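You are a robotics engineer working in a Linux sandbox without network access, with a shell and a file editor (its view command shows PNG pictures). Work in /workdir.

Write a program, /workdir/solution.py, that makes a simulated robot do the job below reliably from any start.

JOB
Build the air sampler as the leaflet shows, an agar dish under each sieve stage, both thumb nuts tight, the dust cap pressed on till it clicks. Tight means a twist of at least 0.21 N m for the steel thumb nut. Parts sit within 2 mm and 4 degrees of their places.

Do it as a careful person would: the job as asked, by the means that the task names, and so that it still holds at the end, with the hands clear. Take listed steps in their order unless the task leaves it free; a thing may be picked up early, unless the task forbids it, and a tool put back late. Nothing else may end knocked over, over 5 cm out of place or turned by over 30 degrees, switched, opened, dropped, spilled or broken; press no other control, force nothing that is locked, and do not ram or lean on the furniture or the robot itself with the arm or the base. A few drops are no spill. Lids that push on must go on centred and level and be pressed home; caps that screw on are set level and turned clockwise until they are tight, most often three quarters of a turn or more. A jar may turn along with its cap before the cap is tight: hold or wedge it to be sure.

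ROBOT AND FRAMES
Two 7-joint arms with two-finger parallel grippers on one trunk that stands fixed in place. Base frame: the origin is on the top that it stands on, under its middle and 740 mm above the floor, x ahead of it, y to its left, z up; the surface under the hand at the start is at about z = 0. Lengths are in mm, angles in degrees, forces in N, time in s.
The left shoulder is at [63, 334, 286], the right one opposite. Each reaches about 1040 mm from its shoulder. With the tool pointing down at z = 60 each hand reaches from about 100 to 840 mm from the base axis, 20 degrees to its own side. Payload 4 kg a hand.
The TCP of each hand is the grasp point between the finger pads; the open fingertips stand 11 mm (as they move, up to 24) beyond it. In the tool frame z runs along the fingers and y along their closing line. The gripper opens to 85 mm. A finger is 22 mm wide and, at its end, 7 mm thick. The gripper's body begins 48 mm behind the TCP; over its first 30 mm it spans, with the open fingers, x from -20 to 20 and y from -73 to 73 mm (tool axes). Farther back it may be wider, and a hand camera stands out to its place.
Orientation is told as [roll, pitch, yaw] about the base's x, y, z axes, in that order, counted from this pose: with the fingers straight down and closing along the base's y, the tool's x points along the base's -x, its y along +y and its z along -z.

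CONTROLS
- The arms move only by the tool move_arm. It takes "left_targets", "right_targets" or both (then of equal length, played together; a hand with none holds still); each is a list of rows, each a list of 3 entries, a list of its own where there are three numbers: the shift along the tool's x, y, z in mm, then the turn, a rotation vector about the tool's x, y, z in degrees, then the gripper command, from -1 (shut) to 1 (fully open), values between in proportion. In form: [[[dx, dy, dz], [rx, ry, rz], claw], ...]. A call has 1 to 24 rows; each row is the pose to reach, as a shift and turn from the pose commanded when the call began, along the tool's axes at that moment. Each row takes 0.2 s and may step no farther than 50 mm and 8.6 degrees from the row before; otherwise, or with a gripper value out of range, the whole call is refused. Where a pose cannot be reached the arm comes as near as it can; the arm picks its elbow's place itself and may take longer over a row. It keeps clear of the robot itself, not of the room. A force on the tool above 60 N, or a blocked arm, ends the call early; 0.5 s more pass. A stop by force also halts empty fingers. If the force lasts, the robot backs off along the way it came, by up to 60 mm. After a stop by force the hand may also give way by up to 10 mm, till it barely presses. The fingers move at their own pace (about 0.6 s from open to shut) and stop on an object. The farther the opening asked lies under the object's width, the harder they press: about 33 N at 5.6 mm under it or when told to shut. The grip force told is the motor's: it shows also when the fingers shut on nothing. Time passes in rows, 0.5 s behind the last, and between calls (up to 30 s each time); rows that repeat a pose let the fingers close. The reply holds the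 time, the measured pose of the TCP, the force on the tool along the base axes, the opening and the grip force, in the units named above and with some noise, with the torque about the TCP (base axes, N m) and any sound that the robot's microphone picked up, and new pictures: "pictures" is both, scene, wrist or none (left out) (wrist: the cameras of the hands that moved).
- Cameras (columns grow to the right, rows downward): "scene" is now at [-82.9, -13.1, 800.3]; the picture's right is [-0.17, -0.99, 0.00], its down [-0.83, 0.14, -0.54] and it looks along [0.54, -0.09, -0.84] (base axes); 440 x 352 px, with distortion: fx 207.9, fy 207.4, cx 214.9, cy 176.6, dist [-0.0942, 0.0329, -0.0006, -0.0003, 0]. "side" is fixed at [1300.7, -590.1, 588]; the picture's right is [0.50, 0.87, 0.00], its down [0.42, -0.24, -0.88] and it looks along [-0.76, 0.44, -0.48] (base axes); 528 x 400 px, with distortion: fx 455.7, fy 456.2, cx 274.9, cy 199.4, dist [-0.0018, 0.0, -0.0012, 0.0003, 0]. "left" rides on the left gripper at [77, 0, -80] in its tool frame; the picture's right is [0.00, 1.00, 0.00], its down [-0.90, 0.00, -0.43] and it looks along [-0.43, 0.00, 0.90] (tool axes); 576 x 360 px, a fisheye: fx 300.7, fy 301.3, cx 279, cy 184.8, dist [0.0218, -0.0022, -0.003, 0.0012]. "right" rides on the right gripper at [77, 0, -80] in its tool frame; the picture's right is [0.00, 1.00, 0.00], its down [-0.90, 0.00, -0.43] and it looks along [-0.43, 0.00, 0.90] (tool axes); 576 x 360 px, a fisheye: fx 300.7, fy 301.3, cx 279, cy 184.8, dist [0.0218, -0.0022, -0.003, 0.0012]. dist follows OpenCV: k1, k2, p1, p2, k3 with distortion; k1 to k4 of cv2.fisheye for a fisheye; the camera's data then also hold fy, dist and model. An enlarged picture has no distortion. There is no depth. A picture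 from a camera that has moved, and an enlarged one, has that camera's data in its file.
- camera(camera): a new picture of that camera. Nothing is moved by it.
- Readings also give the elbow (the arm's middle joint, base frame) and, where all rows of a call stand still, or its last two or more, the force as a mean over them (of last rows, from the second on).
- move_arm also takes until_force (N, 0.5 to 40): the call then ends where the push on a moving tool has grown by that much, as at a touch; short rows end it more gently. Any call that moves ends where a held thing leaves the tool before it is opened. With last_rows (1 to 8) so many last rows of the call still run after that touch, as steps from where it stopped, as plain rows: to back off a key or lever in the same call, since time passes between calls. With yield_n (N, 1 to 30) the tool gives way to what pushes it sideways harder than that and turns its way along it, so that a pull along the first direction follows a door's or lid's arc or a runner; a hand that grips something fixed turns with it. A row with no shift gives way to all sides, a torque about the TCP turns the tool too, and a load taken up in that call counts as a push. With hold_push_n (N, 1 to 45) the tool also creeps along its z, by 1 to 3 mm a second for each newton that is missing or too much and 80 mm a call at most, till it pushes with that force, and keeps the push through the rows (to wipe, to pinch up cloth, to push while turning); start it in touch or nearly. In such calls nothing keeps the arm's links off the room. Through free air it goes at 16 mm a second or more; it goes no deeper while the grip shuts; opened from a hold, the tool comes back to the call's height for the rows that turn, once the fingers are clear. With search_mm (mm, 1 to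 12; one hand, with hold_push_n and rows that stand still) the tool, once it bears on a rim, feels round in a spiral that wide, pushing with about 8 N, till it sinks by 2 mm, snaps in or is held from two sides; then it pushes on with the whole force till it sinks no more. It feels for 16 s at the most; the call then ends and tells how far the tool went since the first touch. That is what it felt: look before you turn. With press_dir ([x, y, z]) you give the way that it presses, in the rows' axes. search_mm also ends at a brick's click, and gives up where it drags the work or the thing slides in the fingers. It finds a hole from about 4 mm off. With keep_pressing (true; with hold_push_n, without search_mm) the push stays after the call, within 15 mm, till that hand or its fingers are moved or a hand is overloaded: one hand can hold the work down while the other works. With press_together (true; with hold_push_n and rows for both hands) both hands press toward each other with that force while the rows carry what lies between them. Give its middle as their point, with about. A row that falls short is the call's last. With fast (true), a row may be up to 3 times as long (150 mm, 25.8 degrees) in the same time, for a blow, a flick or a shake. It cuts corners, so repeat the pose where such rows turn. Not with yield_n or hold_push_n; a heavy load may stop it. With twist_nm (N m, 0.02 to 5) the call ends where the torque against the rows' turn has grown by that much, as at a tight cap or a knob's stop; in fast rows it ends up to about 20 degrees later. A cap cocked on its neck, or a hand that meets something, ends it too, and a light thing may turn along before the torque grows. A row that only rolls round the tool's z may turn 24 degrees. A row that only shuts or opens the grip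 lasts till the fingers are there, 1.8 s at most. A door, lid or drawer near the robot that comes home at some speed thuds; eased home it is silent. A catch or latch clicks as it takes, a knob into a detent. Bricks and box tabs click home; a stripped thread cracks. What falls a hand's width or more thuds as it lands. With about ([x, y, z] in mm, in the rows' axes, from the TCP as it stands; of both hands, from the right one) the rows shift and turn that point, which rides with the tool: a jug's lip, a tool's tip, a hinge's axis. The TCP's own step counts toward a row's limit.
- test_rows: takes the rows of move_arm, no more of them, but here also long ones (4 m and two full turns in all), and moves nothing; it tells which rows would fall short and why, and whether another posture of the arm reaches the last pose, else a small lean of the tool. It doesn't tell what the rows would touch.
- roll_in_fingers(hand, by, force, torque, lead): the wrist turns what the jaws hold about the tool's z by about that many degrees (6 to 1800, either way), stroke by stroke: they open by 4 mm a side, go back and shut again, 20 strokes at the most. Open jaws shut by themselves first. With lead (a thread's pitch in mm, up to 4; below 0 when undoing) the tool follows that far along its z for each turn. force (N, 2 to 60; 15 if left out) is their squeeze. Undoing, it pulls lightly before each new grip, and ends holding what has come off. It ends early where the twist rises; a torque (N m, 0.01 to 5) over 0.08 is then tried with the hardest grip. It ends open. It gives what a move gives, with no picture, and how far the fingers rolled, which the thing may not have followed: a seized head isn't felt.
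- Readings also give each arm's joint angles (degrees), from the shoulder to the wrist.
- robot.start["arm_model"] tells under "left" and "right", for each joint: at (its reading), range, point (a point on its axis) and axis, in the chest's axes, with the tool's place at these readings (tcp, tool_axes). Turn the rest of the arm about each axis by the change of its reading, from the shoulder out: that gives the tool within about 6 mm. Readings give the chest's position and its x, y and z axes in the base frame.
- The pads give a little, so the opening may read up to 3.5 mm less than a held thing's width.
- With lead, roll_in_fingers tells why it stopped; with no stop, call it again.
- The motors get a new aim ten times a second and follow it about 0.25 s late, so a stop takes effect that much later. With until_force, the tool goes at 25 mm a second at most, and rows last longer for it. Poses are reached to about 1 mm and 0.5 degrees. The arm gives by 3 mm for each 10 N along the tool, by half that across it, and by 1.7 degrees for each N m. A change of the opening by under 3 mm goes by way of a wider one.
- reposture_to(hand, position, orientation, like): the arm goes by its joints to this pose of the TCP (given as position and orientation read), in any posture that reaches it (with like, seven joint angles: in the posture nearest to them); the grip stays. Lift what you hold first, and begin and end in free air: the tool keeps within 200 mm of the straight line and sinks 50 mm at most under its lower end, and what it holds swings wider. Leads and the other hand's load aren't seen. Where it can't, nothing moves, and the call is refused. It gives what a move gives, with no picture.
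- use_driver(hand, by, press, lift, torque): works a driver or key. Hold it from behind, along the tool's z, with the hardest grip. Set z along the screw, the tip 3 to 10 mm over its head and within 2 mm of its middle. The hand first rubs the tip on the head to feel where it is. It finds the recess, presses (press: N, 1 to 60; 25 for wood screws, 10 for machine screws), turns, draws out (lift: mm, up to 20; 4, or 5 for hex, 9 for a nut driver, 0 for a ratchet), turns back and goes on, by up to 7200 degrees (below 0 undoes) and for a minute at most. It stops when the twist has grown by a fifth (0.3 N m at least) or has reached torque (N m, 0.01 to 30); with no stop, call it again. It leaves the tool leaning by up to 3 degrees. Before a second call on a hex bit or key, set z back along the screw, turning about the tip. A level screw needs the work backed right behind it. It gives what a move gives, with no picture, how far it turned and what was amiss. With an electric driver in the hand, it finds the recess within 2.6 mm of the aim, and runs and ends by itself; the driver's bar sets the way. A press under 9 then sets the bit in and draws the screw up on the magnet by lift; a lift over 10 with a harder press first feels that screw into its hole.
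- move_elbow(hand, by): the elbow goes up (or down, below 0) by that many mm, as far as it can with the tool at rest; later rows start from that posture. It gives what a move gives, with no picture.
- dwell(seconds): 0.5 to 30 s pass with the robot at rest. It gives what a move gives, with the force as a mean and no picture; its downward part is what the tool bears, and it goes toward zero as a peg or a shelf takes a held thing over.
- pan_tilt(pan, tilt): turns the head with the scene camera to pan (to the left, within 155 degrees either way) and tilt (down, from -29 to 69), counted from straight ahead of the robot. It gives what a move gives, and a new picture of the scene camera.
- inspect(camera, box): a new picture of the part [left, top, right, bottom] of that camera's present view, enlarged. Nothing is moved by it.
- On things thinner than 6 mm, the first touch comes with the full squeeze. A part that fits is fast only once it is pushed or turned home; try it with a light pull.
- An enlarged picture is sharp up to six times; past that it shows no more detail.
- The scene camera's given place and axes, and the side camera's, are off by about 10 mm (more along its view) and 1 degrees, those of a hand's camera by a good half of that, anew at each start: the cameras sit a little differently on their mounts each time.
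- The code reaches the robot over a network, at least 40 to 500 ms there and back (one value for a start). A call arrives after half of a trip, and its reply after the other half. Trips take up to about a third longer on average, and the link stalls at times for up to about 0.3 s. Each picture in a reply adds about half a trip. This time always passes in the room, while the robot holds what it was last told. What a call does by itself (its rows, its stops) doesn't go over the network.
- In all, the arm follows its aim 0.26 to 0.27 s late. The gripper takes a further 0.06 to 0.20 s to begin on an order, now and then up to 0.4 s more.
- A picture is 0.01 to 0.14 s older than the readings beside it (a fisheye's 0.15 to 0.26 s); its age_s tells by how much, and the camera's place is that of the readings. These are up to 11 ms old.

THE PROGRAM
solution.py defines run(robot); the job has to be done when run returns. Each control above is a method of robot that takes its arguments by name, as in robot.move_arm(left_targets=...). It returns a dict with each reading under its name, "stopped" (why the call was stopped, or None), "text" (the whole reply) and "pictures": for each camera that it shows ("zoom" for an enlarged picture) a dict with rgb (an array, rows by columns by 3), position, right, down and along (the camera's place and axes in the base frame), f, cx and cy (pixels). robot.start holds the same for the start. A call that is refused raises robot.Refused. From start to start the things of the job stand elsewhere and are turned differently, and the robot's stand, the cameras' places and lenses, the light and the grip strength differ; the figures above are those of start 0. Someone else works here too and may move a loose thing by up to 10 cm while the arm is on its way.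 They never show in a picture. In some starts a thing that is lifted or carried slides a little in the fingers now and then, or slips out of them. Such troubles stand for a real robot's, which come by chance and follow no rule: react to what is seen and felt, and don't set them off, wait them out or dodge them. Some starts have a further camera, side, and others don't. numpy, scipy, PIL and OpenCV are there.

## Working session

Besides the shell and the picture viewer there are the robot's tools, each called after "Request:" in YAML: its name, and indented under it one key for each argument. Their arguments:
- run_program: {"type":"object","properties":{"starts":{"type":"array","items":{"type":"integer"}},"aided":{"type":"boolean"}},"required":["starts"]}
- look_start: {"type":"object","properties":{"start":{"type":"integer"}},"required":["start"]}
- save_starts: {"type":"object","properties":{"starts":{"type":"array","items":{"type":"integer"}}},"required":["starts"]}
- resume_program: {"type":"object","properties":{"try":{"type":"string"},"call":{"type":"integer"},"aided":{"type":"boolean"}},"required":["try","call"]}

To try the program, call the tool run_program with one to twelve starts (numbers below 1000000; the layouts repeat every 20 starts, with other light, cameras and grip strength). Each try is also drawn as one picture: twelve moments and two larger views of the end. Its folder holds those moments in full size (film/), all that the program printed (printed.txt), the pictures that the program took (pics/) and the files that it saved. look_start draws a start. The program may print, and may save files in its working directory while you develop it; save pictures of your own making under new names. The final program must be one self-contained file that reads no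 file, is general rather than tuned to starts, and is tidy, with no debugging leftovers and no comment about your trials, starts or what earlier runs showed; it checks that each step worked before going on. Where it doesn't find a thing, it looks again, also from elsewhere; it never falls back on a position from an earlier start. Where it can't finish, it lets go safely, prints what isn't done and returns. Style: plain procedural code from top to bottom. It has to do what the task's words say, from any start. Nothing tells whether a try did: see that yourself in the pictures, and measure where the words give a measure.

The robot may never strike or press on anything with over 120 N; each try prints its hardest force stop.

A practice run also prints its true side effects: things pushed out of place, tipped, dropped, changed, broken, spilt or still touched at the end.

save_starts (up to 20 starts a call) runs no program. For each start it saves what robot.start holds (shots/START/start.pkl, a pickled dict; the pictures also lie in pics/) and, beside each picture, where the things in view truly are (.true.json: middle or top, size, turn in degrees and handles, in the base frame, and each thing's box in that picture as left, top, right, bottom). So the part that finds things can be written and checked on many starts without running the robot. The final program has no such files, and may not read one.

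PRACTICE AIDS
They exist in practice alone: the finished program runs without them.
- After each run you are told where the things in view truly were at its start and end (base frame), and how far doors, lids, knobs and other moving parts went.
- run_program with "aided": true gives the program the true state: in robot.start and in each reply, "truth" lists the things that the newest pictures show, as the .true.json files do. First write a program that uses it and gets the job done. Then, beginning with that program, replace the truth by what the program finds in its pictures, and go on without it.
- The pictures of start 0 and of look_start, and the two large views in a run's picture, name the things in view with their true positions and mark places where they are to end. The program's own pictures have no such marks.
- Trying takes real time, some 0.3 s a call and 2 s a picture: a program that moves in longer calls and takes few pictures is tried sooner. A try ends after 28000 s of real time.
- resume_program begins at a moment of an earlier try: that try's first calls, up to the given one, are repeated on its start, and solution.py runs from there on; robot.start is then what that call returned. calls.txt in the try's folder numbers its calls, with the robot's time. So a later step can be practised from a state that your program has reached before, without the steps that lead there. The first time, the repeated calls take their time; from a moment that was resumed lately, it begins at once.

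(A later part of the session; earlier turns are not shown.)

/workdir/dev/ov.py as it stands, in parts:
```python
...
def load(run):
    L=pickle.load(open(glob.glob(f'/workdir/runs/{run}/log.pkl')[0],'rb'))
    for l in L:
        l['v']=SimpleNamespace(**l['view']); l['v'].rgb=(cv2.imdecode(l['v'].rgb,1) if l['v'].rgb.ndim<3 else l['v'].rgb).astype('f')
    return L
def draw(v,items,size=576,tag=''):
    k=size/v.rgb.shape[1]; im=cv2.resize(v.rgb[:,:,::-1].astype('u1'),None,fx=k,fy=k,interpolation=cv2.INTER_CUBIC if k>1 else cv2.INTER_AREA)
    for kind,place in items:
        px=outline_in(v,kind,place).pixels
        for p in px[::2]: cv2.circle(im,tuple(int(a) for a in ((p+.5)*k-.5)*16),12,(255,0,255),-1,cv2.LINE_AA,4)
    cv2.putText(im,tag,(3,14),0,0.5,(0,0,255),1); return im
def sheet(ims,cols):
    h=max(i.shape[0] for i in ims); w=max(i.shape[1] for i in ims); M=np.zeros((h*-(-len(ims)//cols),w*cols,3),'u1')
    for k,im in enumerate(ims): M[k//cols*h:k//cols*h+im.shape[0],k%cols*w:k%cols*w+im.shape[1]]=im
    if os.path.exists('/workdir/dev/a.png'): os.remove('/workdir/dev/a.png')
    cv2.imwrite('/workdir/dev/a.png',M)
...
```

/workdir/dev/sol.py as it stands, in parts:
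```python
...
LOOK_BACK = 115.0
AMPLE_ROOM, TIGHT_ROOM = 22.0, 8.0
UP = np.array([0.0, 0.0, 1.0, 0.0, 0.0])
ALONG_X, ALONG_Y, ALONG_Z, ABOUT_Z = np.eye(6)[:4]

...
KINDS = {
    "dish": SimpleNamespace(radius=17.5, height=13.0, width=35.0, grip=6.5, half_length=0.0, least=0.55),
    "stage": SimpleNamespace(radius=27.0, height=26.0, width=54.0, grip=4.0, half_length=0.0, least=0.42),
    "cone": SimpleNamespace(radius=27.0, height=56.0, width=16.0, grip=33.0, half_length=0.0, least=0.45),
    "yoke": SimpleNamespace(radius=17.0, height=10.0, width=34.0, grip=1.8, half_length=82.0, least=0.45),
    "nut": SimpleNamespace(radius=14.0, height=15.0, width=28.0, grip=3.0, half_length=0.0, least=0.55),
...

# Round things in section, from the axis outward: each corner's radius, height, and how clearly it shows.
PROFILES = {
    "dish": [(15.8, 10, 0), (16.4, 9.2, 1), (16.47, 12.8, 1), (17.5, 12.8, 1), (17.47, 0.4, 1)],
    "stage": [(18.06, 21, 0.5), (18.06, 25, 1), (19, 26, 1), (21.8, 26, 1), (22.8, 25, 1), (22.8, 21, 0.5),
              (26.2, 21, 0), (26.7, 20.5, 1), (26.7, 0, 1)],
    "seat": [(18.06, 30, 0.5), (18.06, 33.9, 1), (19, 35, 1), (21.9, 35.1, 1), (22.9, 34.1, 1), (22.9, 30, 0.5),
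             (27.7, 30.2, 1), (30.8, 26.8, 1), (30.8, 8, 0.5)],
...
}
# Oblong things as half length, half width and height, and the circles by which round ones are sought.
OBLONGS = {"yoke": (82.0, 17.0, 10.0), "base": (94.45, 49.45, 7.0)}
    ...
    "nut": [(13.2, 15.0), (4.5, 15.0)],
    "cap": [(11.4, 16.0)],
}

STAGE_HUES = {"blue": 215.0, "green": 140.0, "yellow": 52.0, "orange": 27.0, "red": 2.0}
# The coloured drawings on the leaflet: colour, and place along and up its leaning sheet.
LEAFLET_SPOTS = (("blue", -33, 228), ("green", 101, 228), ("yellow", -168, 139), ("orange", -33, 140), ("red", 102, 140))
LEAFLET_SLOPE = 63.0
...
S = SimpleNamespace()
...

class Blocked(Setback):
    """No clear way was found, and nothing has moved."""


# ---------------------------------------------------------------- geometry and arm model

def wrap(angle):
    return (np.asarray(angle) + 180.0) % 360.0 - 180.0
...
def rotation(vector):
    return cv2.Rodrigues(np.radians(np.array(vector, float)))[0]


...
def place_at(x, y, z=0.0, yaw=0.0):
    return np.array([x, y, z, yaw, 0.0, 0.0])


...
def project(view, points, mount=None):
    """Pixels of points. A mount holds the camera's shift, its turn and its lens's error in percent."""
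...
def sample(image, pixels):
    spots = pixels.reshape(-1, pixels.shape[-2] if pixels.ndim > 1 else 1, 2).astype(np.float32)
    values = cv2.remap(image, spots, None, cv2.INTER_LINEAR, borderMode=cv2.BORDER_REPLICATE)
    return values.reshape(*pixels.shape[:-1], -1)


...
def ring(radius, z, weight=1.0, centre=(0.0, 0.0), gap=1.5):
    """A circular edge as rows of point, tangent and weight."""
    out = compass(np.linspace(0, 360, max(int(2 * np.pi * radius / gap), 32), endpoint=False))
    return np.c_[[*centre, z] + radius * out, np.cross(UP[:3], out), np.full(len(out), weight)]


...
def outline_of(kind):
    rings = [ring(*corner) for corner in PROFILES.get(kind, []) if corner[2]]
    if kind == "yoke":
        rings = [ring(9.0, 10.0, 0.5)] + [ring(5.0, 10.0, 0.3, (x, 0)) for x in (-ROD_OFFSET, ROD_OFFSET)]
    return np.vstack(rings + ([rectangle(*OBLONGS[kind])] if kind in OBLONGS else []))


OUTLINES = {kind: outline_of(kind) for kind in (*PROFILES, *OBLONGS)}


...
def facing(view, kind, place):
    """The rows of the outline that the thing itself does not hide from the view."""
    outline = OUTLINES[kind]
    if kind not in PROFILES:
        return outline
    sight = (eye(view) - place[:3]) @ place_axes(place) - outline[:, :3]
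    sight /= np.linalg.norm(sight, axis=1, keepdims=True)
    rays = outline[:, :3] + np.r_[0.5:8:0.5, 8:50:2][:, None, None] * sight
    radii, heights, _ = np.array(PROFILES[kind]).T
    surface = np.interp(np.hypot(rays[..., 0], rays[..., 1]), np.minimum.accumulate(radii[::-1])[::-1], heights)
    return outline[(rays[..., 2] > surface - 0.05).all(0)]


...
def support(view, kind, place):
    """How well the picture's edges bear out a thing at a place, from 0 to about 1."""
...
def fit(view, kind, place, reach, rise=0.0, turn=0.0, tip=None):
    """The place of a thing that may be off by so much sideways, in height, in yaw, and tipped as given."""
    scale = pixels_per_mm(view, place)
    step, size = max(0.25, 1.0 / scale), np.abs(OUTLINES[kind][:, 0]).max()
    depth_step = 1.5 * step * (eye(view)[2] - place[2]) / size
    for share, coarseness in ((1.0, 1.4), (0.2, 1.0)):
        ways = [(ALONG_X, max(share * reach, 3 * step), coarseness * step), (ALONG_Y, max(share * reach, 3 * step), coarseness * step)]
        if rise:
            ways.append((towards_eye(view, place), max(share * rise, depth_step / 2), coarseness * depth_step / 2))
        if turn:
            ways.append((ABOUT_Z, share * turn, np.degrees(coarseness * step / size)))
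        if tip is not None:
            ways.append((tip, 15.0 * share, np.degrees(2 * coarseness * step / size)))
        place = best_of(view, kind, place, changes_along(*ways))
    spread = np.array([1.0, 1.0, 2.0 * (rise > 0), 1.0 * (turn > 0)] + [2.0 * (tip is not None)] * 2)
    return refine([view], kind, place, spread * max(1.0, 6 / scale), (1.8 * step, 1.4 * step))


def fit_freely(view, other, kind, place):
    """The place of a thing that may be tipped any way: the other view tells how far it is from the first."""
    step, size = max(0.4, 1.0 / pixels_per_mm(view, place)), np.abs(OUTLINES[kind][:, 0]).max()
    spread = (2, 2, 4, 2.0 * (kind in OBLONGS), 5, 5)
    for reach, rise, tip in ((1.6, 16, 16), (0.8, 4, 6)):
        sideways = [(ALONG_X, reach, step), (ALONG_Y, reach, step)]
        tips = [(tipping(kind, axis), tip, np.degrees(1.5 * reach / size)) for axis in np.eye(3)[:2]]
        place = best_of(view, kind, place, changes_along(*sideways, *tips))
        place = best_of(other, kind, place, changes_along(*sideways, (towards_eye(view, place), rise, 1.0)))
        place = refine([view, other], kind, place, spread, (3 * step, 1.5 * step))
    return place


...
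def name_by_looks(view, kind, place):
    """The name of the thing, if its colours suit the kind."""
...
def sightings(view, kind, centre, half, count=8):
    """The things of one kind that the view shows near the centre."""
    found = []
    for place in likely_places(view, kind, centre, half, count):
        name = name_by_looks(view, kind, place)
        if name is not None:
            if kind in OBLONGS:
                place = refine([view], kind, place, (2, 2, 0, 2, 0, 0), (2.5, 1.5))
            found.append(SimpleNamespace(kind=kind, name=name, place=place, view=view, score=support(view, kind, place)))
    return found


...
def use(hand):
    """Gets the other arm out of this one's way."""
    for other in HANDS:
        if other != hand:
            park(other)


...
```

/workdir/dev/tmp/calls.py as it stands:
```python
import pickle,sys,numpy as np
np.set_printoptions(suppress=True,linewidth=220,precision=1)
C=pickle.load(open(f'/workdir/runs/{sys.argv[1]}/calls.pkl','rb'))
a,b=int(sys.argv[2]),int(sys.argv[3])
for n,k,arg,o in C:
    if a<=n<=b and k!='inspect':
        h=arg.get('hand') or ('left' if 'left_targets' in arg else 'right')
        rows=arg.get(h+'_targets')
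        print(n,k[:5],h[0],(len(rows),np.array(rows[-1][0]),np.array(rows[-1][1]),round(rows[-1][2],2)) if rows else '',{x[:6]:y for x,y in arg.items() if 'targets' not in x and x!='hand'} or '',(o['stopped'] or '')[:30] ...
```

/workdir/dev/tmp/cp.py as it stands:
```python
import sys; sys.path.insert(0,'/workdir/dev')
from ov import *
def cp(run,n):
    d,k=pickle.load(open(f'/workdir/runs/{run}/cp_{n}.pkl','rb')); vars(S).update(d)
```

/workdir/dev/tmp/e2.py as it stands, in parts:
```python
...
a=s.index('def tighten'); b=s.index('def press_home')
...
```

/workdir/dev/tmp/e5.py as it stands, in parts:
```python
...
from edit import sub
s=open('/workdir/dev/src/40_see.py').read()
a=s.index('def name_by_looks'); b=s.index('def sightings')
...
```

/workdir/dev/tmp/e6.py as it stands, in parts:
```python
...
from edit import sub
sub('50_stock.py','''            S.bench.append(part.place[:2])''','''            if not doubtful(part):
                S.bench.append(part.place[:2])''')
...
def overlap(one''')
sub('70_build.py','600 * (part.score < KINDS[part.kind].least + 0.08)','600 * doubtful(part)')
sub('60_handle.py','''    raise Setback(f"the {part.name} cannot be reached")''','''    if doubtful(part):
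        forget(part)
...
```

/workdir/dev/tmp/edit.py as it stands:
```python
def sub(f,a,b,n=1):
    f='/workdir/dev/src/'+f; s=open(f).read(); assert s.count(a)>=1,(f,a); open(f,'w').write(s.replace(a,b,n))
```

View /workdir/dev/a.png

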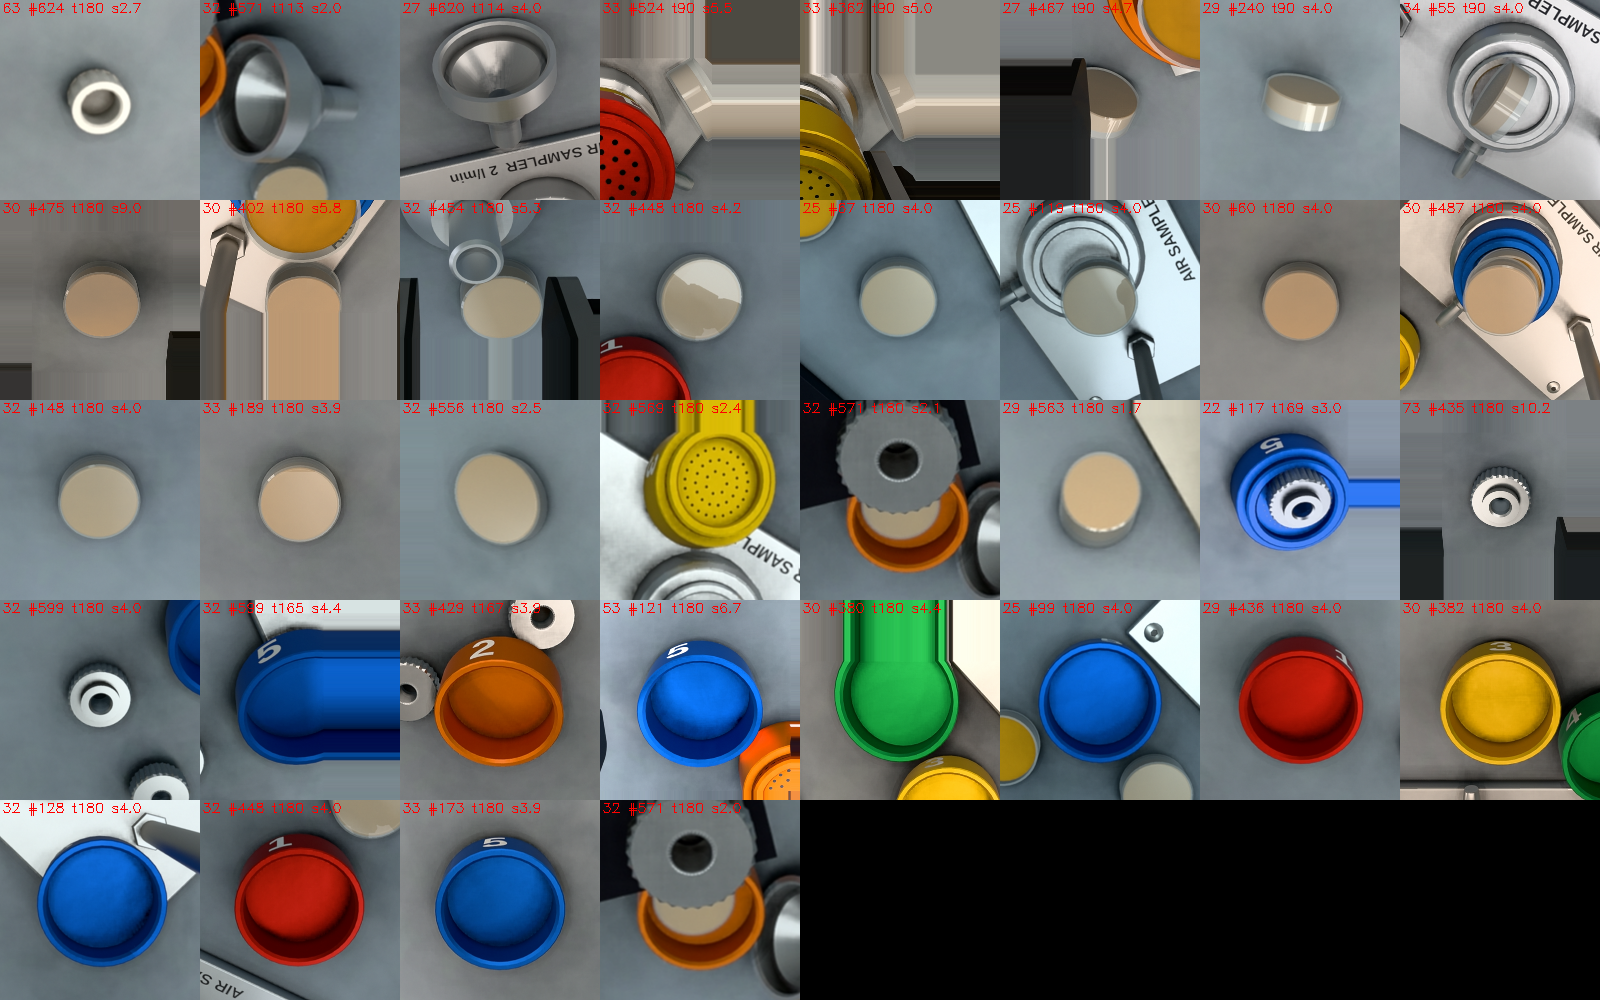

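```bash
cd /workdir/dev; cat > tmp/u3.py <<'E'
from cp import *
import pickle
C=pickle.load(open('/workdir/dev/tmp/top.pkl','rb'))
def get(run,n,name):
    c=[c for c in C if c[0].endswith(run) and c[1]==n and name in c[2]][0]; l=c[7]
    v=SimpleNamespace(**l['view']); v.rgb=(cv2.imdecode(v.rgb,1) if v.rgb.ndim<3 else v.rgb).astype('f'); S.mount[v.camera]=l['mount']; return v,c
def ringfit(v,c0,rings):
    # fit centre by the first rings, then scan r,z
    pass
def score(v,centre,r,z):
    o=ring(r,z,gap=0.5); p=o[:,:3]+centre; px=project(v,p); al=project(v,p+0.1*o[:,3:6])-px; n=al[:,::-1]*[1,-1]/np.linalg.norm(al,axis=1,keepdims=True)
    sm=v.__dict__.setdefault('sm',cv2.GaussianBlur(v.rgb,(0,0),0.8))
    g=np.sqrt(((sample(sm,px+0.5*n)-sample(sm,px-0.5*n))**2).mean(-1)); return np.minimum(g,12).mean()
ims=[]
for run,n,name,R,H in (('53',121,'blue',26.7,26),('73',435,'nut',8.0,15),('73',462,'nut',8.0,15),('63',624,'cap',11.6,16),('30',475,'dish',17.3,13),('32',148,'dish',17.3,13)):
    v,c=get(run,n,name); c0=np.r_[c[4][:2],0]
    best=max(((score(v,c0+[dx,dy,0],r,H),dx,dy,r) for dx in np.arange(-1.5,1.6,.25) for dy in np.arange(-1.5,1.6,.25) for r in R+np.arange(-.8,.81,.2)))
    c0=c0+[best[1],best[2],0]; print(name,best)
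    rs=np.arange(2,R+8,0.1); zs=np.arange(-1,H+2,0.25)
    M=np.array([[score(v,c0,r,z) for r in rs] for z in zs],'f')
    pk=np.argwhere((M==cv2.dilate(M,np.ones((9,7))))&(M>0.3*M.max()))
    print([(round(rs[j],1),zs[i],round(float(M[i,j]),1)) for i,j in sorted(pk.tolist(),key=lambda a:-M[a[0],a[1]])[:10]])
    px=project(v,c[4]); r=int((max(R,14)+6)*c[6]); im=cv2.getRectSubPix(v.rgb,(2*r,2*r),tuple(px))[:,:,::-1].astype('u1'); ims.append(cv2.resize(im,(500,500),interpolation=cv2.INTER_CUBIC))
for run,n in(('27',620),('32',571)):
    v,c=get(run,n,'cone'); print(c[:7]); px=project(v,c[4]); r=int(45*c[6]); im=cv2.getRectSubPix(v.rgb,(2*r,2*r),tuple(px))[:,:,::-1].astype('u1'); ims.append(cv2.resize(im,(500,500),interpolation=cv2.INTER_CUBIC))
    print([t for t in c[7]['truth'] if 'cone' in t['name']])
sheet(ims,4)
E
time python3 tmp/u3.py
```

```text
blue (np.float32(11.831448), np.float64(0.0), np.float64(0.25), np.float64(26.7))
[(np.float64(26.7), np.float64(25.75), 11.9), (np.float64(23.2), np.float64(25.25), 10.5), (np.float64(24.3), np.float64(26.5), 8.2), (np.float64(25.5), np.float64(21.75), 6.2), (np.float64(25.0), np.float64(27.75), 5.4), (np.float64(23.2), np.float64(9.5), 5.1), (np.float64(26.5), np.float64(20.25), 5.1), (np.float64(28.8), np.float64(22.75), 5.0), (np.float64(27.1), np.float64(19.5), 5.0), (np.float64(26.4), np.float64(4.5), 4.9)]
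nut (np.float32(6.59099), np.float64(-0.25), np.float64(-0.25), np.float64(8.4))
[(np.float64(13.0), np.float64(11.25), 11.4), (np.float64(5.1), np.float64(15.25), 11.0), (np.float64(4.5), np.float64(13.75), 9.4), (np.float64(13.5), np.float64(10.0), 8.9), (np.float64(8.2), np.float64(7.75), 7.1), (np.float64(8.3), np.float64(15.25), 6.6), (np.float64(4.6), np.float64(-0.25), 6.5), (np.float64(2.5), np.float64(3.5), 6.2), (np.float64(2.1), np.float64(2.75), 6.0), (np.float64(9.1), np.float64(16.75), 5.9)]
nut (np.float32(6.3060775), np.float64(0.0), np.float64(-0.75), np.float64(8.4))
[(np.float64(12.9), np.float64(11.25), 11.2), (np.float64(5.1), np.float64(15.25), 11.1), (np.float64(4.5), np.float64(13.75), 9.3), (np.float64(13.5), np.float64(10.0), 8.7), (np.float64(8.2), np.float64(7.75), 7.1), (np.float64(8.3), np.float64(15.0), 6.4), (np.float64(4.5), np.float64(0.0), 6.3), (np.float64(2.3), np.float64(3.75), 6.3), (np.float64(9.1), np.float64(16.75), 6.1), (np.float64(7.4), np.float64(5.75), 6.1)]
cap (np.float32(12.0), np.float64(1.25), np.float64(1.0), np.float64(12.0))
[(np.float64(8.1), np.float64(15.0), 12.0), (np.float64(8.2), np.float64(15.0), 12.0), (np.float64(8.3), np.float64(15.0), 12.0), (np.float64(8.0), np.float64(15.25), 12.0), (np.float64(8.1), np.float64(15.25), 12.0), (np.float64(8.2), np.float64(15.25), 12.0), (np.float64(8.3), np.float64(15.25), 12.0), (np.float64(8.4), np.float64(15.25), 12.0), (np.float64(7.8), np.float64(15.5), 12.0), (np.float64(7.9), np.float64(15.5), 12.0)]
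dish (np.float32(7.541096), np.float64(1.0), np.float64(0.0), np.float64(17.5))
[(np.float64(17.4), np.float64(12.75), 8.3), (np.float64(16.7), np.float64(13.75), 7.9), (np.float64(17.5), np.float64(1.0), 4.9), (np.float64(17.5), np.float64(7.0), 2.6)]
dish (np.float32(10.898242), np.float64(1.0), np.float64(-1.25), np.float64(17.3))
[(np.float64(17.3), np.float64(13.25), 11.0), (np.float64(16.6), np.float64(14.75), 10.4), (np.float64(17.4), np.float64(1.75), 4.4), (np.float64(19.5), np.float64(8.75), 4.3), (np.float64(19.6), np.float64(6.75), 4.2), (np.float64(17.2), np.float64(-1.0), 3.6)]
('017_start27', 620, 'inlet cone', 114, array([269.,  55.,  18.]), 75.0, np.float64(4.0))
[{'name': 'inlet cone', 'centre': [269.0, 55.0, 18.0], 'size': [54.0, 54.0, 56.0], 'yaw': 75.0, 'tilt': 114, 'foot_top_z': [-24.0, 61.0]}]
('017_start32', 571, 'inlet cone', 113, array([ 653., -324.,   18.]), -138.0, np.float64(2.0))
[{'name': 'inlet cone', 'centre': [653.0, -324.0, 18.0], 'size': [54.0, 54.0, 56.0], 'yaw': -138.0, 'tilt': 113, 'foot_top_z': [-27.0, 63.0]}]
real	8m23.851s
user	8m17.703s
sys	0m0.373s
```

View /workdir/dev/a.png

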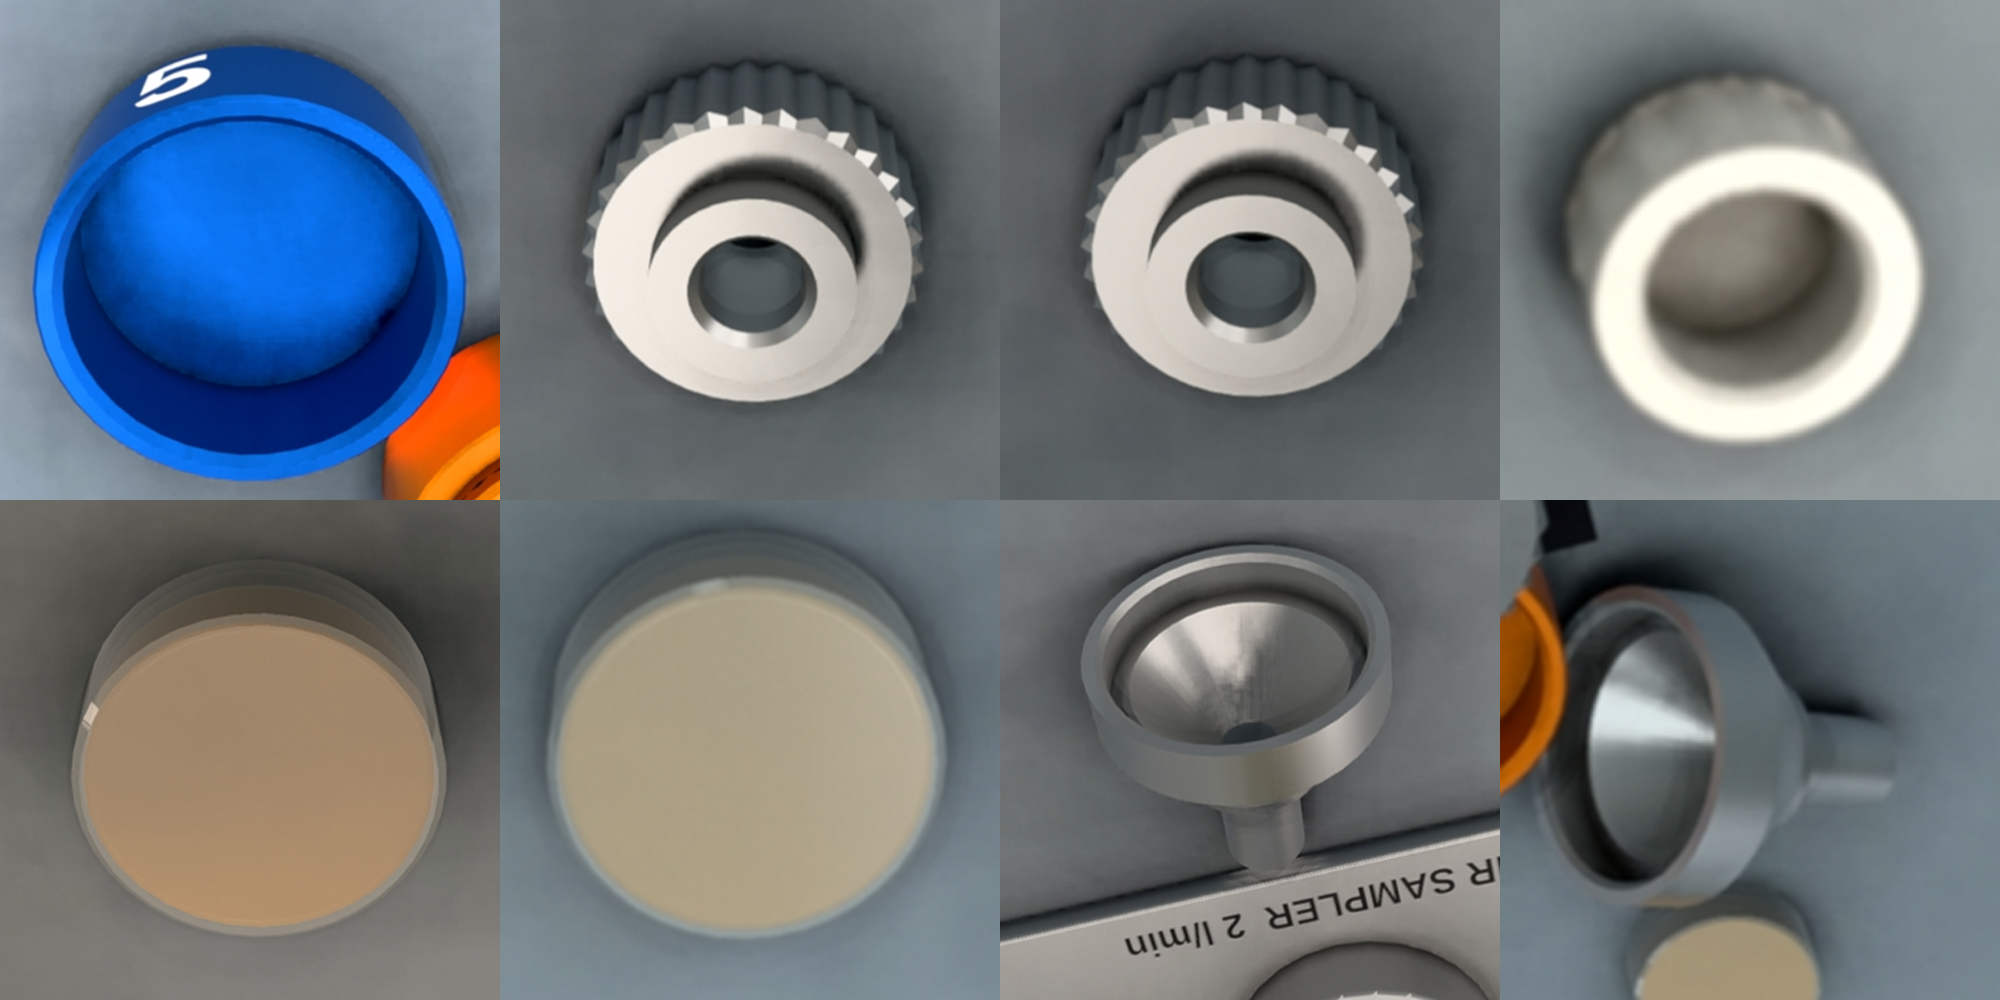

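```bash
cd /workdir/runs; for d in 01[5-9]* 02*; do [ -f $d/printed.txt ] || continue; grep -E "lowered .*165.5" -A3 $d/printed.txt | grep -E "lowered|locate yoke" | sed -E 's/ +/ /g; s/\[ /[/g; s/seat.*//; s/^#[0-9]+ t[0-9]+ //; s/locate yoke//' | tr '\n' ' ' | sed "s/^/$d /" | cut -c1-170; echo; done | grep -v '^$'; cd ../dev; python3 tmp/calls.py 028_start78 318 327
```

```text
017_start22 lowered True off [0.73 0.84 -0.35]   True [549.74 -183.82 165.5 -179.88] sup 0.72 true- [1.26 -1.18 0.5 -0.12] 
017_start23 lowered True off [0.28 -0.26 0.09]   True [449.88 -184.8 165.5 0.18] sup 0.65 true- [0.12 -1.2 0.5 -0.18] 
017_start32 lowered True off [0.71 -0.35 0.19]   True [550.94 -185.78 165.5 0.47] sup 0.67 true- [0.06 0.78 0.5 -0.47] 
018_start39 lowered True off [0.69 0.5 -0.3 ]   True [449.91 -183.94 165.5 0.05] sup 0.61 true- [1.09 -1.06 0.5 -0.05] 
018_start41 lowered True off [-0.07 -0.16 0.3 ]   True [185.44 49.46 165.5 89.93] sup 0.63 true- [-0.44 0.54 0.5 0.07] 
018_start47 lowered True off [-0.35 -0.22 0.51]   True [184.93 48.56 165.5 90.45] sup 0.65 true- [0.07 0.44 0.5 -0.45] 
018_start50 lowered True off [0.2 0. 0.5]   True [449.53 -184.85 165.5 -0.08] sup 0.63 true- [1.47 -0.15 0.5 0.08] 
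018_start55 lowered True off [-0.2 0.22 -0.46]   True [450.5 -184.9 165.5 -0.03] sup 0.59 true- [-0.5 0.9 0.5 0.03] 
018_start58 lowered True off [0.26 -0.53 -0.5 ]   True [186.03 -50.1 165.5 -89.99] sup 0.6 true- [-1.03 -0.9 0.5 -0.01] 
025_start22 lowered True off [0.34 0.11 -0.53]   True [549.71 -184.58 165.5 -0.17] sup 0.64 true- [1.29 -0.42 0.5 0.17] 
025_start43 lowered True off [-0.36 -0.55 0.4 ]   True [450.33 -185.47 165.5 0.04] sup 0.69 true- [-0.33 0.47 0.5 -0.04] 
028_start41 lowered True off [0.48 -0.2 0.4 ]   True [186.17 49.03 165.5 90.11] sup 0.61 true- [-1.17 0.97 0.5 -0.11] 
028_start55 lowered True off [0.23 0.67 -0.44]   True [450.55 -185. 165.5 0.33] sup 0.65 true- [-0.55 -0. 0.5 -0.33] 
028_start58 lowered True off [-0.23 -0.1 6. ]   True [185.49 -50.15 165.5 -89.91] sup 0.61 true- [-0.49 -0.85 0.5 -0.09] 
028_start62 lowered True off [-0.17 0.04 -0.67]   True [549.4 -184.71 165.5 -0.06] sup 0.59 true- [0.6 -0.29 0.5 0.06] 
028_start63 lowered True off [-0.69 -0.34 1.9 ]   True [449.52 -184.79 165.5 -0.13] sup 0.67 true- [0.48 -1.21 0.5 0.13] 
028_start66 lowered True off [0.16 0.46 0.11]   True [449.45 -184.83 165.5 0.08] sup 0.59 true- [1.55 -0.17 0.5 -0.08] 
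028_start67 lowered True off [-0.1 0.15 2.7 ]   True [185.02 49.37 165.5 90.12] sup 0.63 true- [0.98 0.63 0.5 -0.12] 
028_start68 lowered True off [0.27 0.35 0.09]   True [450.03 -184.31 165.5 0.15] sup 0.62 true- [0.97 -0.69 0.5 -0.15] 
028_start73 lowered True off [0.74 -0.21 5.2 ]   True [186.31 -150.45 165.5 -90.09] sup 0.61 true- [-0.31 -0.55 0.5 0.09] 
028_start77 lowered True off [0.12 -0.38 1.19]   True [550.77 -185.68 165.5 0.03] sup 0.62 true- [0.23 -0.32 0.5 -0.03] 
028_start78 lowered True off [-1.26 0.76 6.4 ]   False [183.6 -49.16 165.5 -89.8 ] sup 0.38 true- [0.4 0.16 6.5 -0.2 ] 
319 move_ l (3, array([ 0.3, -0.7,  9.3]), array([ 0. , -0. , -0.1]), -1.0)   [185.4, -48.4, 218.7] [-0.3, 0.1, 90.2] F [-1.0, 0.2, -1.6] 33.9
320 move_ l (14, array([ 0.2, -0. , -0.1]), array([-0.1, -0. ,  0. ]), -1.0)   [184.5, -49.4, 219.0] [-0.1, -0.2, 90.1] F [-0.5, 0.2, -1.8] 33.9
321 move_ l (14, array([ 0. , -0.2, -0. ]), array([-0.,  0.,  0.]), -1.0)   [185.0, -49.0, 219.0] [-0.1, -0.2, 90.1] F [-0.2, 0.1, -1.4] 33.9
322 move_ l (14, array([ 0.1, -0.1, -0. ]), array([-0.,  0.,  0.]), -1.0)   [185.7, -48.7, 219.7] [-0.1, -0.2, 90.1] F [0.4, -0.4, -1.5] 33.9
323 move_ l (14, array([0.2, 0. , 0.1]), array([-0.,  0.,  0.]), -1.0)   [185.1, -49.6, 219.2] [-0.1, -0.2, 90.1] F [0.4, 0.3, -0.4] 33.9
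324 move_ l (24, array([ 0. , -0.1, 34.5]), array([-0.,  0.,  0.]), -1.0) {'until_': np.float64(8.24)} stopped in row 18 (left hand): [184.2, -48.8, 197.1] [-0.1, 0.0, 90.1] F [1.0, 0.1, 1.2] 33.9
325 move_ l (3, array([0., 0., 0.]), array([-0.1, -0. ,  0. ]), 0.13)   [184.2, -48.8, 197.1] [-0.1, 0.0, 90.1] F [0.4, -0.2, 0.5] 48.6
326 move_ l (5, array([ -0.,   0., -38.]), array([0., 0., 0.]), 0.13)   [185.5, -49.5, 236.4] [-0.1, 0.1, 90.1] F [0.7, -0.7, -0.1] 48.6
```

```bash
cd /workdir/dev; cat > tmp/u4.py <<'E'
from cp import *
L=load('028_start78'); ims=[]
for l in L:
    if l['n'] in (318,327,329,331,333,335):
        S.mount[l['v'].camera]=l['mount']
        ims.append(draw(l['v'],[('yoke',place_at(184,-49,172,-90))] if l['n']>320 else [],560,f"{l['n']} {l['why']}"))
        if l['n']>320: print(l['n'],[round(float(support(l['v'],'yoke',fit(l['v'],'yoke',place_at(184,-49,z,-90),2,turn=1))),2) for z in (165.5,169,172,175)],name_by_looks(l['v'],'yoke',place_at(184,-49,172,-90)),[t for t in l['truth'] if 'yoke' in t['name']])
sheet(ims,3)
E
python3 tmp/u4.py
```

```text
327 [0.36, 0.52, 0.58, 0.4] yoke [{'name': 'black yoke', 'centre': [184.0, -49.0, 177.0], 'size': [164.0, 34.0, 10.0], 'yaw': 90.0, 'tilt': 0, 'foot_top_z': [172.0, 182.0]}]
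329 [0.39, 0.44, 0.58, 0.4] yoke [{'name': 'black yoke', 'centre': [184.0, -49.0, 177.0], 'size': [164.0, 34.0, 10.0], 'yaw': 90.0, 'tilt': 0, 'foot_top_z': [172.0, 182.0]}]
331 [0.36, 0.45, 0.57, 0.4] yoke [{'name': 'black yoke', 'centre': [184.0, -49.0, 177.0], 'size': [164.0, 34.0, 10.0], 'yaw': 90.0, 'tilt': 0, 'foot_top_z': [172.0, 182.0]}]
333 [0.34, 0.4, 0.41, 0.32] yoke [{'name': 'black yoke', 'centre': [184.0, -49.0, 177.0], 'size': [164.0, 34.0, 10.0], 'yaw': 90.0, 'tilt': 0, 'foot_top_z': [172.0, 182.0]}]
335 [0.0, 0.0, 0.0, 0.0] yoke [{'name': 'black yoke', 'centre': [184.0, -49.0, 177.0], 'size': [164.0, 34.0, 10.0], 'yaw': 90.0, 'tilt': 0, 'foot_top_z': [172.0, 182.0]}]
```

View /workdir/dev/a.png

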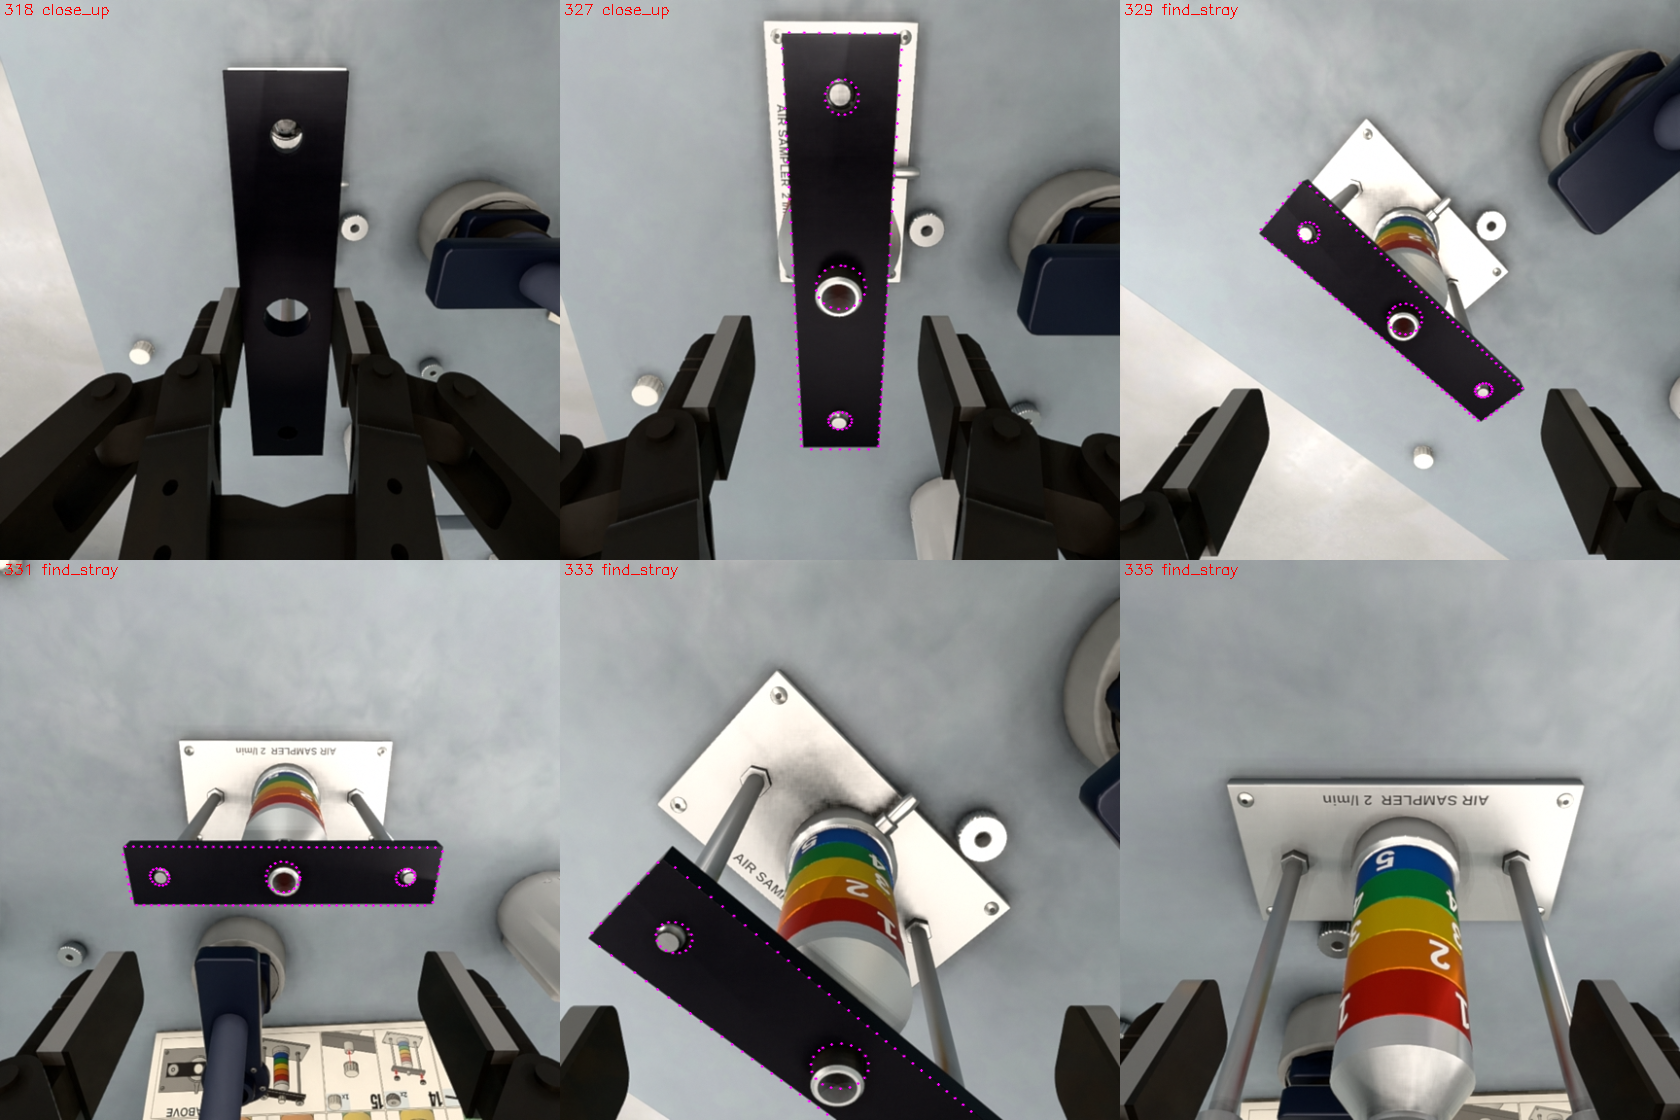

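```bash
cd /workdir/dev; rm -rf tmp/src_v2; cp -r src tmp/src_v2; cp sol.py tmp/sol_v2.py; cat tmp/edit.py; cat > tmp/ed1.py <<'E'
from edit import sub
H,G,M,V,K,N,B,R=['10_head','20_geom','30_move','40_see','50_stock','60_handle','70_build','90_run']
s=open('/workdir/dev/src/10_head.py').read()
a=s.index('# Round things in section'); b=s.index('# Oblong things as')
s=s[:a]+'''# Round things in section, over the top and back underneath: each corner's radius, height, and how clearly it shows.
SECTIONS = {
    "dish": [(0, 10, 0), (15.8, 10, 0), (16.4, 9.2, 1), (16.47, 12.8, 1), (17.5, 12.8, 1), (17.47, 0.4, 1),
             (16.6, 0, 1), (0, 0, 0)],
    "stage": [(0, 21, 0), (18.06, 21, 0.5), (18.06, 25, 1), (19, 26, 1), (21.8, 26, 1), (22.8, 25, 1), (22.8, 21, 0.5),
              (26.2, 21, 0), (26.7, 20.5, 1), (26.7, 0.1, 1), (24.2, 0, 0.5), (23.2, 0.9, 1), (23.2, 16.5, 1), (0, 16.5, 0)],
    "seat": [(0, 30, 0), (18.06, 30, 0.5), (18.06, 33.9, 1), (19, 35, 1), (21.9, 35.1, 1), (22.9, 34.1, 1), (22.9, 30, 0.5),
             (27.7, 30.2, 1), (30.8, 26.8, 1), (30.8, 8, 0.5), (0, 8, 0)],
    "cone": [(5.4, 30, 0), (5.4, 55, 1), (5.9, 56, 1), (7, 56, 1), (7.95, 55, 1), (8, 30, 0.5), (13.95, 30, 1),
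             (26.85, 12, 1), (26.8, 0, 1), (24.2, 0, 1), (23.2, 0.9, 0.5), (23.2, 8, 0), (20.8, 8, 1)],
    "cap": [(0, 16, 0), (11, 16, 1), (11.8, 14.8, 1), (11.75, 0.2, 1), (8.8, 0, 1), (8.1, 0.8, 0.5), (8.1, 12, 0.5), (0, 12, 0)],
    "nut": [(4.4, 14.7, 1), (5, 14.8, 1), (12.96, 14.9, 1), (13.85, 14, 0), (13.85, 5, 0), (12.96, 3.9, 1), (8.3, 3.9, 0),
            (8.3, 0, 1), (5.1, 0, 1), (4.45, 1.1, 1)],
}
'''+s[b:]
open('/workdir/dev/src/10_head.py','w').write(s)
sub(H,'''    "cap": [(11.4, 16.0)],
}''','''    "cap": [(11.4, 16.0)],
    "upturned dish": [(16.6, 13.0), (17.5, 13.0)],
    "upturned stage": [(23.2, 25.0), (26.7, 26.0)],
    "upturned nut": [(13.2, 11.0), (8.3, 15.0), (4.8, 15.0)],
    "upturned cap": [(8.5, 16.0), (11.75, 16.0)],
}''')
sub(H,'''AMPLE_ROOM, TIGHT_ROOM = 22.0, 8.0
''','''AMPLE_ROOM, TIGHT_ROOM = 22.0, 8.0
RIGHTING_LEAN, LEAST_LEAN = 58.0, -38.0
''')
sub(H,'''class Blocked(Setback):
    """No clear way was found, and nothing has moved."""
''','''class Blocked(Setback):
    """No clear way was found, and nothing has moved."""


class Hopeless(Exception):
    """Further attempts are of no use."""
''')
sub(V,'''for corner in PROFILES.get(kind, []) if corner[2]]''','''for corner in SECTIONS.get(kind, []) if corner[2]]''')
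sub(V,'''OUTLINES = {kind: outline_of(kind) for kind in (*PROFILES, *OBLONGS)}
''','''def solid_of(kind):
    """The section as a mask with ten cells to the mm, and a free margin of 1 mm underneath."""
    corners = np.round((np.array(SECTIONS[kind])[:, :2] + [0, 1]) * 100).astype(np.int32)
    return cv2.resize(cv2.fillPoly(np.zeros((6000, 3300), np.uint8), [corners + 5], 255), (330, 600), interpolation=cv2.INTER_AREA)


def add_toppled(kind, upright, angle, righted):
    """Adds the kind that a part becomes by toppling; its underside goes up on the side of its x."""
    axes, section, size = rotation([0, -angle, 0]), np.array(SECTIONS[upright]), KINDS[upright]
    corners = np.vstack([ring(radius, z)[:, :3] for radius, z, _ in section]) @ axes.T
    waist = section[section[:, 0] > section[:, 0].max() - 0.3, 1].mean() * axes[:, 2]
    origin = -np.array([waist[0], 0.0, corners[:, 2].min()])
    corners, outline = corners + origin, OUTLINES[upright]
    TOPPLED[kind] = SimpleNamespace(upright=upright, righted=righted, axes=axes, origin=origin, front=corners[:, 0].max())
    OUTLINES[kind] = np.c_[origin + outline[:, :3] @ axes.T, outline[:, 3:6] @ axes.T, outline[:, 6]]
    KINDS[kind] = SimpleNamespace(radius=size.radius, height=corners[:, 2].max(), width=max(size.width, 2 * size.radius - 0.5),
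                                  grip=max(waist[2] + origin[2] - 11, 2.5), least=0.5,
                                  half_length=np.abs(corners[:, 0]).max() if angle < 180 else 0.0)


OUTLINES = {kind: outline_of(kind) for kind in (*SECTIONS, *OBLONGS)}
SOLIDS = {kind: solid_of(kind) for kind in SECTIONS}
TOPPLED = {}
add_toppled("lying cone", "cone", 113, "cone")
for flat_kind in ("dish", "stage", "nut", "cap"):
    add_toppled("lying " + flat_kind, flat_kind, 90, flat_kind)
    add_toppled("upturned " + flat_kind, flat_kind, 180, "lying " + flat_kind)


def upright_kind(kind):
    return TOPPLED[kind].upright if kind in TOPPLED else kind


def lying(kind):
    return kind in TOPPLED and KINDS[kind].half_length > 0
''')
sub(V,'''    if kind not in PROFILES:
        return outline
''','''    if kind in OBLONGS:
        return outline
''')
sub(V,'''    radii, heights, _ = np.array(PROFILES[kind]).T
    surface = np.interp(np.hypot(rays[..., 0], rays[..., 1]), np.minimum.accumulate(radii[::-1])[::-1], heights)
    return outline[(rays[..., 2] > surface - 0.05).all(0)]
''','''    if kind in TOPPLED:
        rays = (rays - TOPPLED[kind].origin) @ TOPPLED[kind].axes
    cells = 10 * np.stack([np.hypot(rays[..., 0], rays[..., 1]), rays[..., 2] + 1], -1)
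    return outline[(sample(SOLIDS[upright_kind(kind)], cells) < 190).all((0, 2))]
''')
s=open('/workdir/dev/src/40_see.py').read().replace('np.abs(OUTLINES[kind][:, 0]).max()','np.abs(OUTLINES[kind][:, :2]).max()'); open('/workdir/dev/src/40_see.py','w').write(s)
sub(V,'spread = (2, 2, 4, 2.0 * (kind in OBLONGS), 5, 5)','spread = (2, 2, 4, 2.0 * (KINDS[kind].half_length > 0), 5, 5)')
E
cd tmp && python3 ed1.py && cd .. && ./build.sh t_5.py && cat > tmp/u5.py <<'E'
from cp import *
import importlib.util,glob
sp=importlib.util.spec_from_file_location('old','/workdir/dev/tmp/sol_v2.py'); old=importlib.util.module_from_spec(sp); sp.loader.exec_module(old); old.S.mount=S.mount
for k in TOPPLED: print(k,{a:round(float(b),1) for a,b in vars(KINDS[k]).items()},TOPPLED[k].origin,round(TOPPLED[k].front,1))
from collections import defaultdict
D=defaultdict(list)
for run in ('028_start41','028_start62'):
  for l in load(run):
    if l.get('kind') and l.get('place') is not None:
        S.mount[l['v'].camera]=l['mount']; k=l['kind']; t=time.time()
        D[k].append((old.support(l['v'],k,l['place']),support(l['v'],k,l['place']),len(old.facing(l['v'],k,l['place'])),len(facing(l['v'],k,l['place']))))
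for k,d in D.items(): d=np.array(d); print(k,d.mean(0),np.abs(d[:,0]-d[:,1]).max())
E
time python3 tmp/u5.py
```

```text
def sub(f,a,b,n=1):
    f='/workdir/dev/src/'+f; s=open(f).read(); assert s.count(a)>=1,(f,a); open(f,'w').write(s.replace(a,b,n))Traceback (most recent call last):
  File "/workdir/dev/tmp/ed1.py", line 21, in <module>
    sub(H,'''    "cap": [(11.4, 16.0)],
    ~~~^^^^^^^^^^^^^^^^^^^^^^^^^^^^^^^^
    }''','''    "cap": [(11.4, 16.0)],
    ^^^^^^^^^^^^^^^^^^^^^^^^^^^^^^^^^^
    ...<3 lines>...
        "upturned cap": [(8.5, 16.0), (11.75, 16.0)],
        ^^^^^^^^^^^^^^^^^^^^^^^^^^^^^^^^^^^^^^^^^^^^^
    }''')
    ^^^^^
  File "/workdir/dev/tmp/edit.py", line 2, in sub
    f='/workdir/dev/src/'+f; s=open(f).read(); assert s.count(a)>=1,(f,a); open(f,'w').write(s.replace(a,b,n))
                               ~~~~^^^
FileNotFoundError: [Errno 2] No such file or directory: '/workdir/dev/src/10_head'
python3.13: can't open file '/workdir/dev/tmp/tmp/u5.py': [Errno 2] No such file or directory

real	0m0.023s
user	0m0.018s
sys	0m0.005s
```

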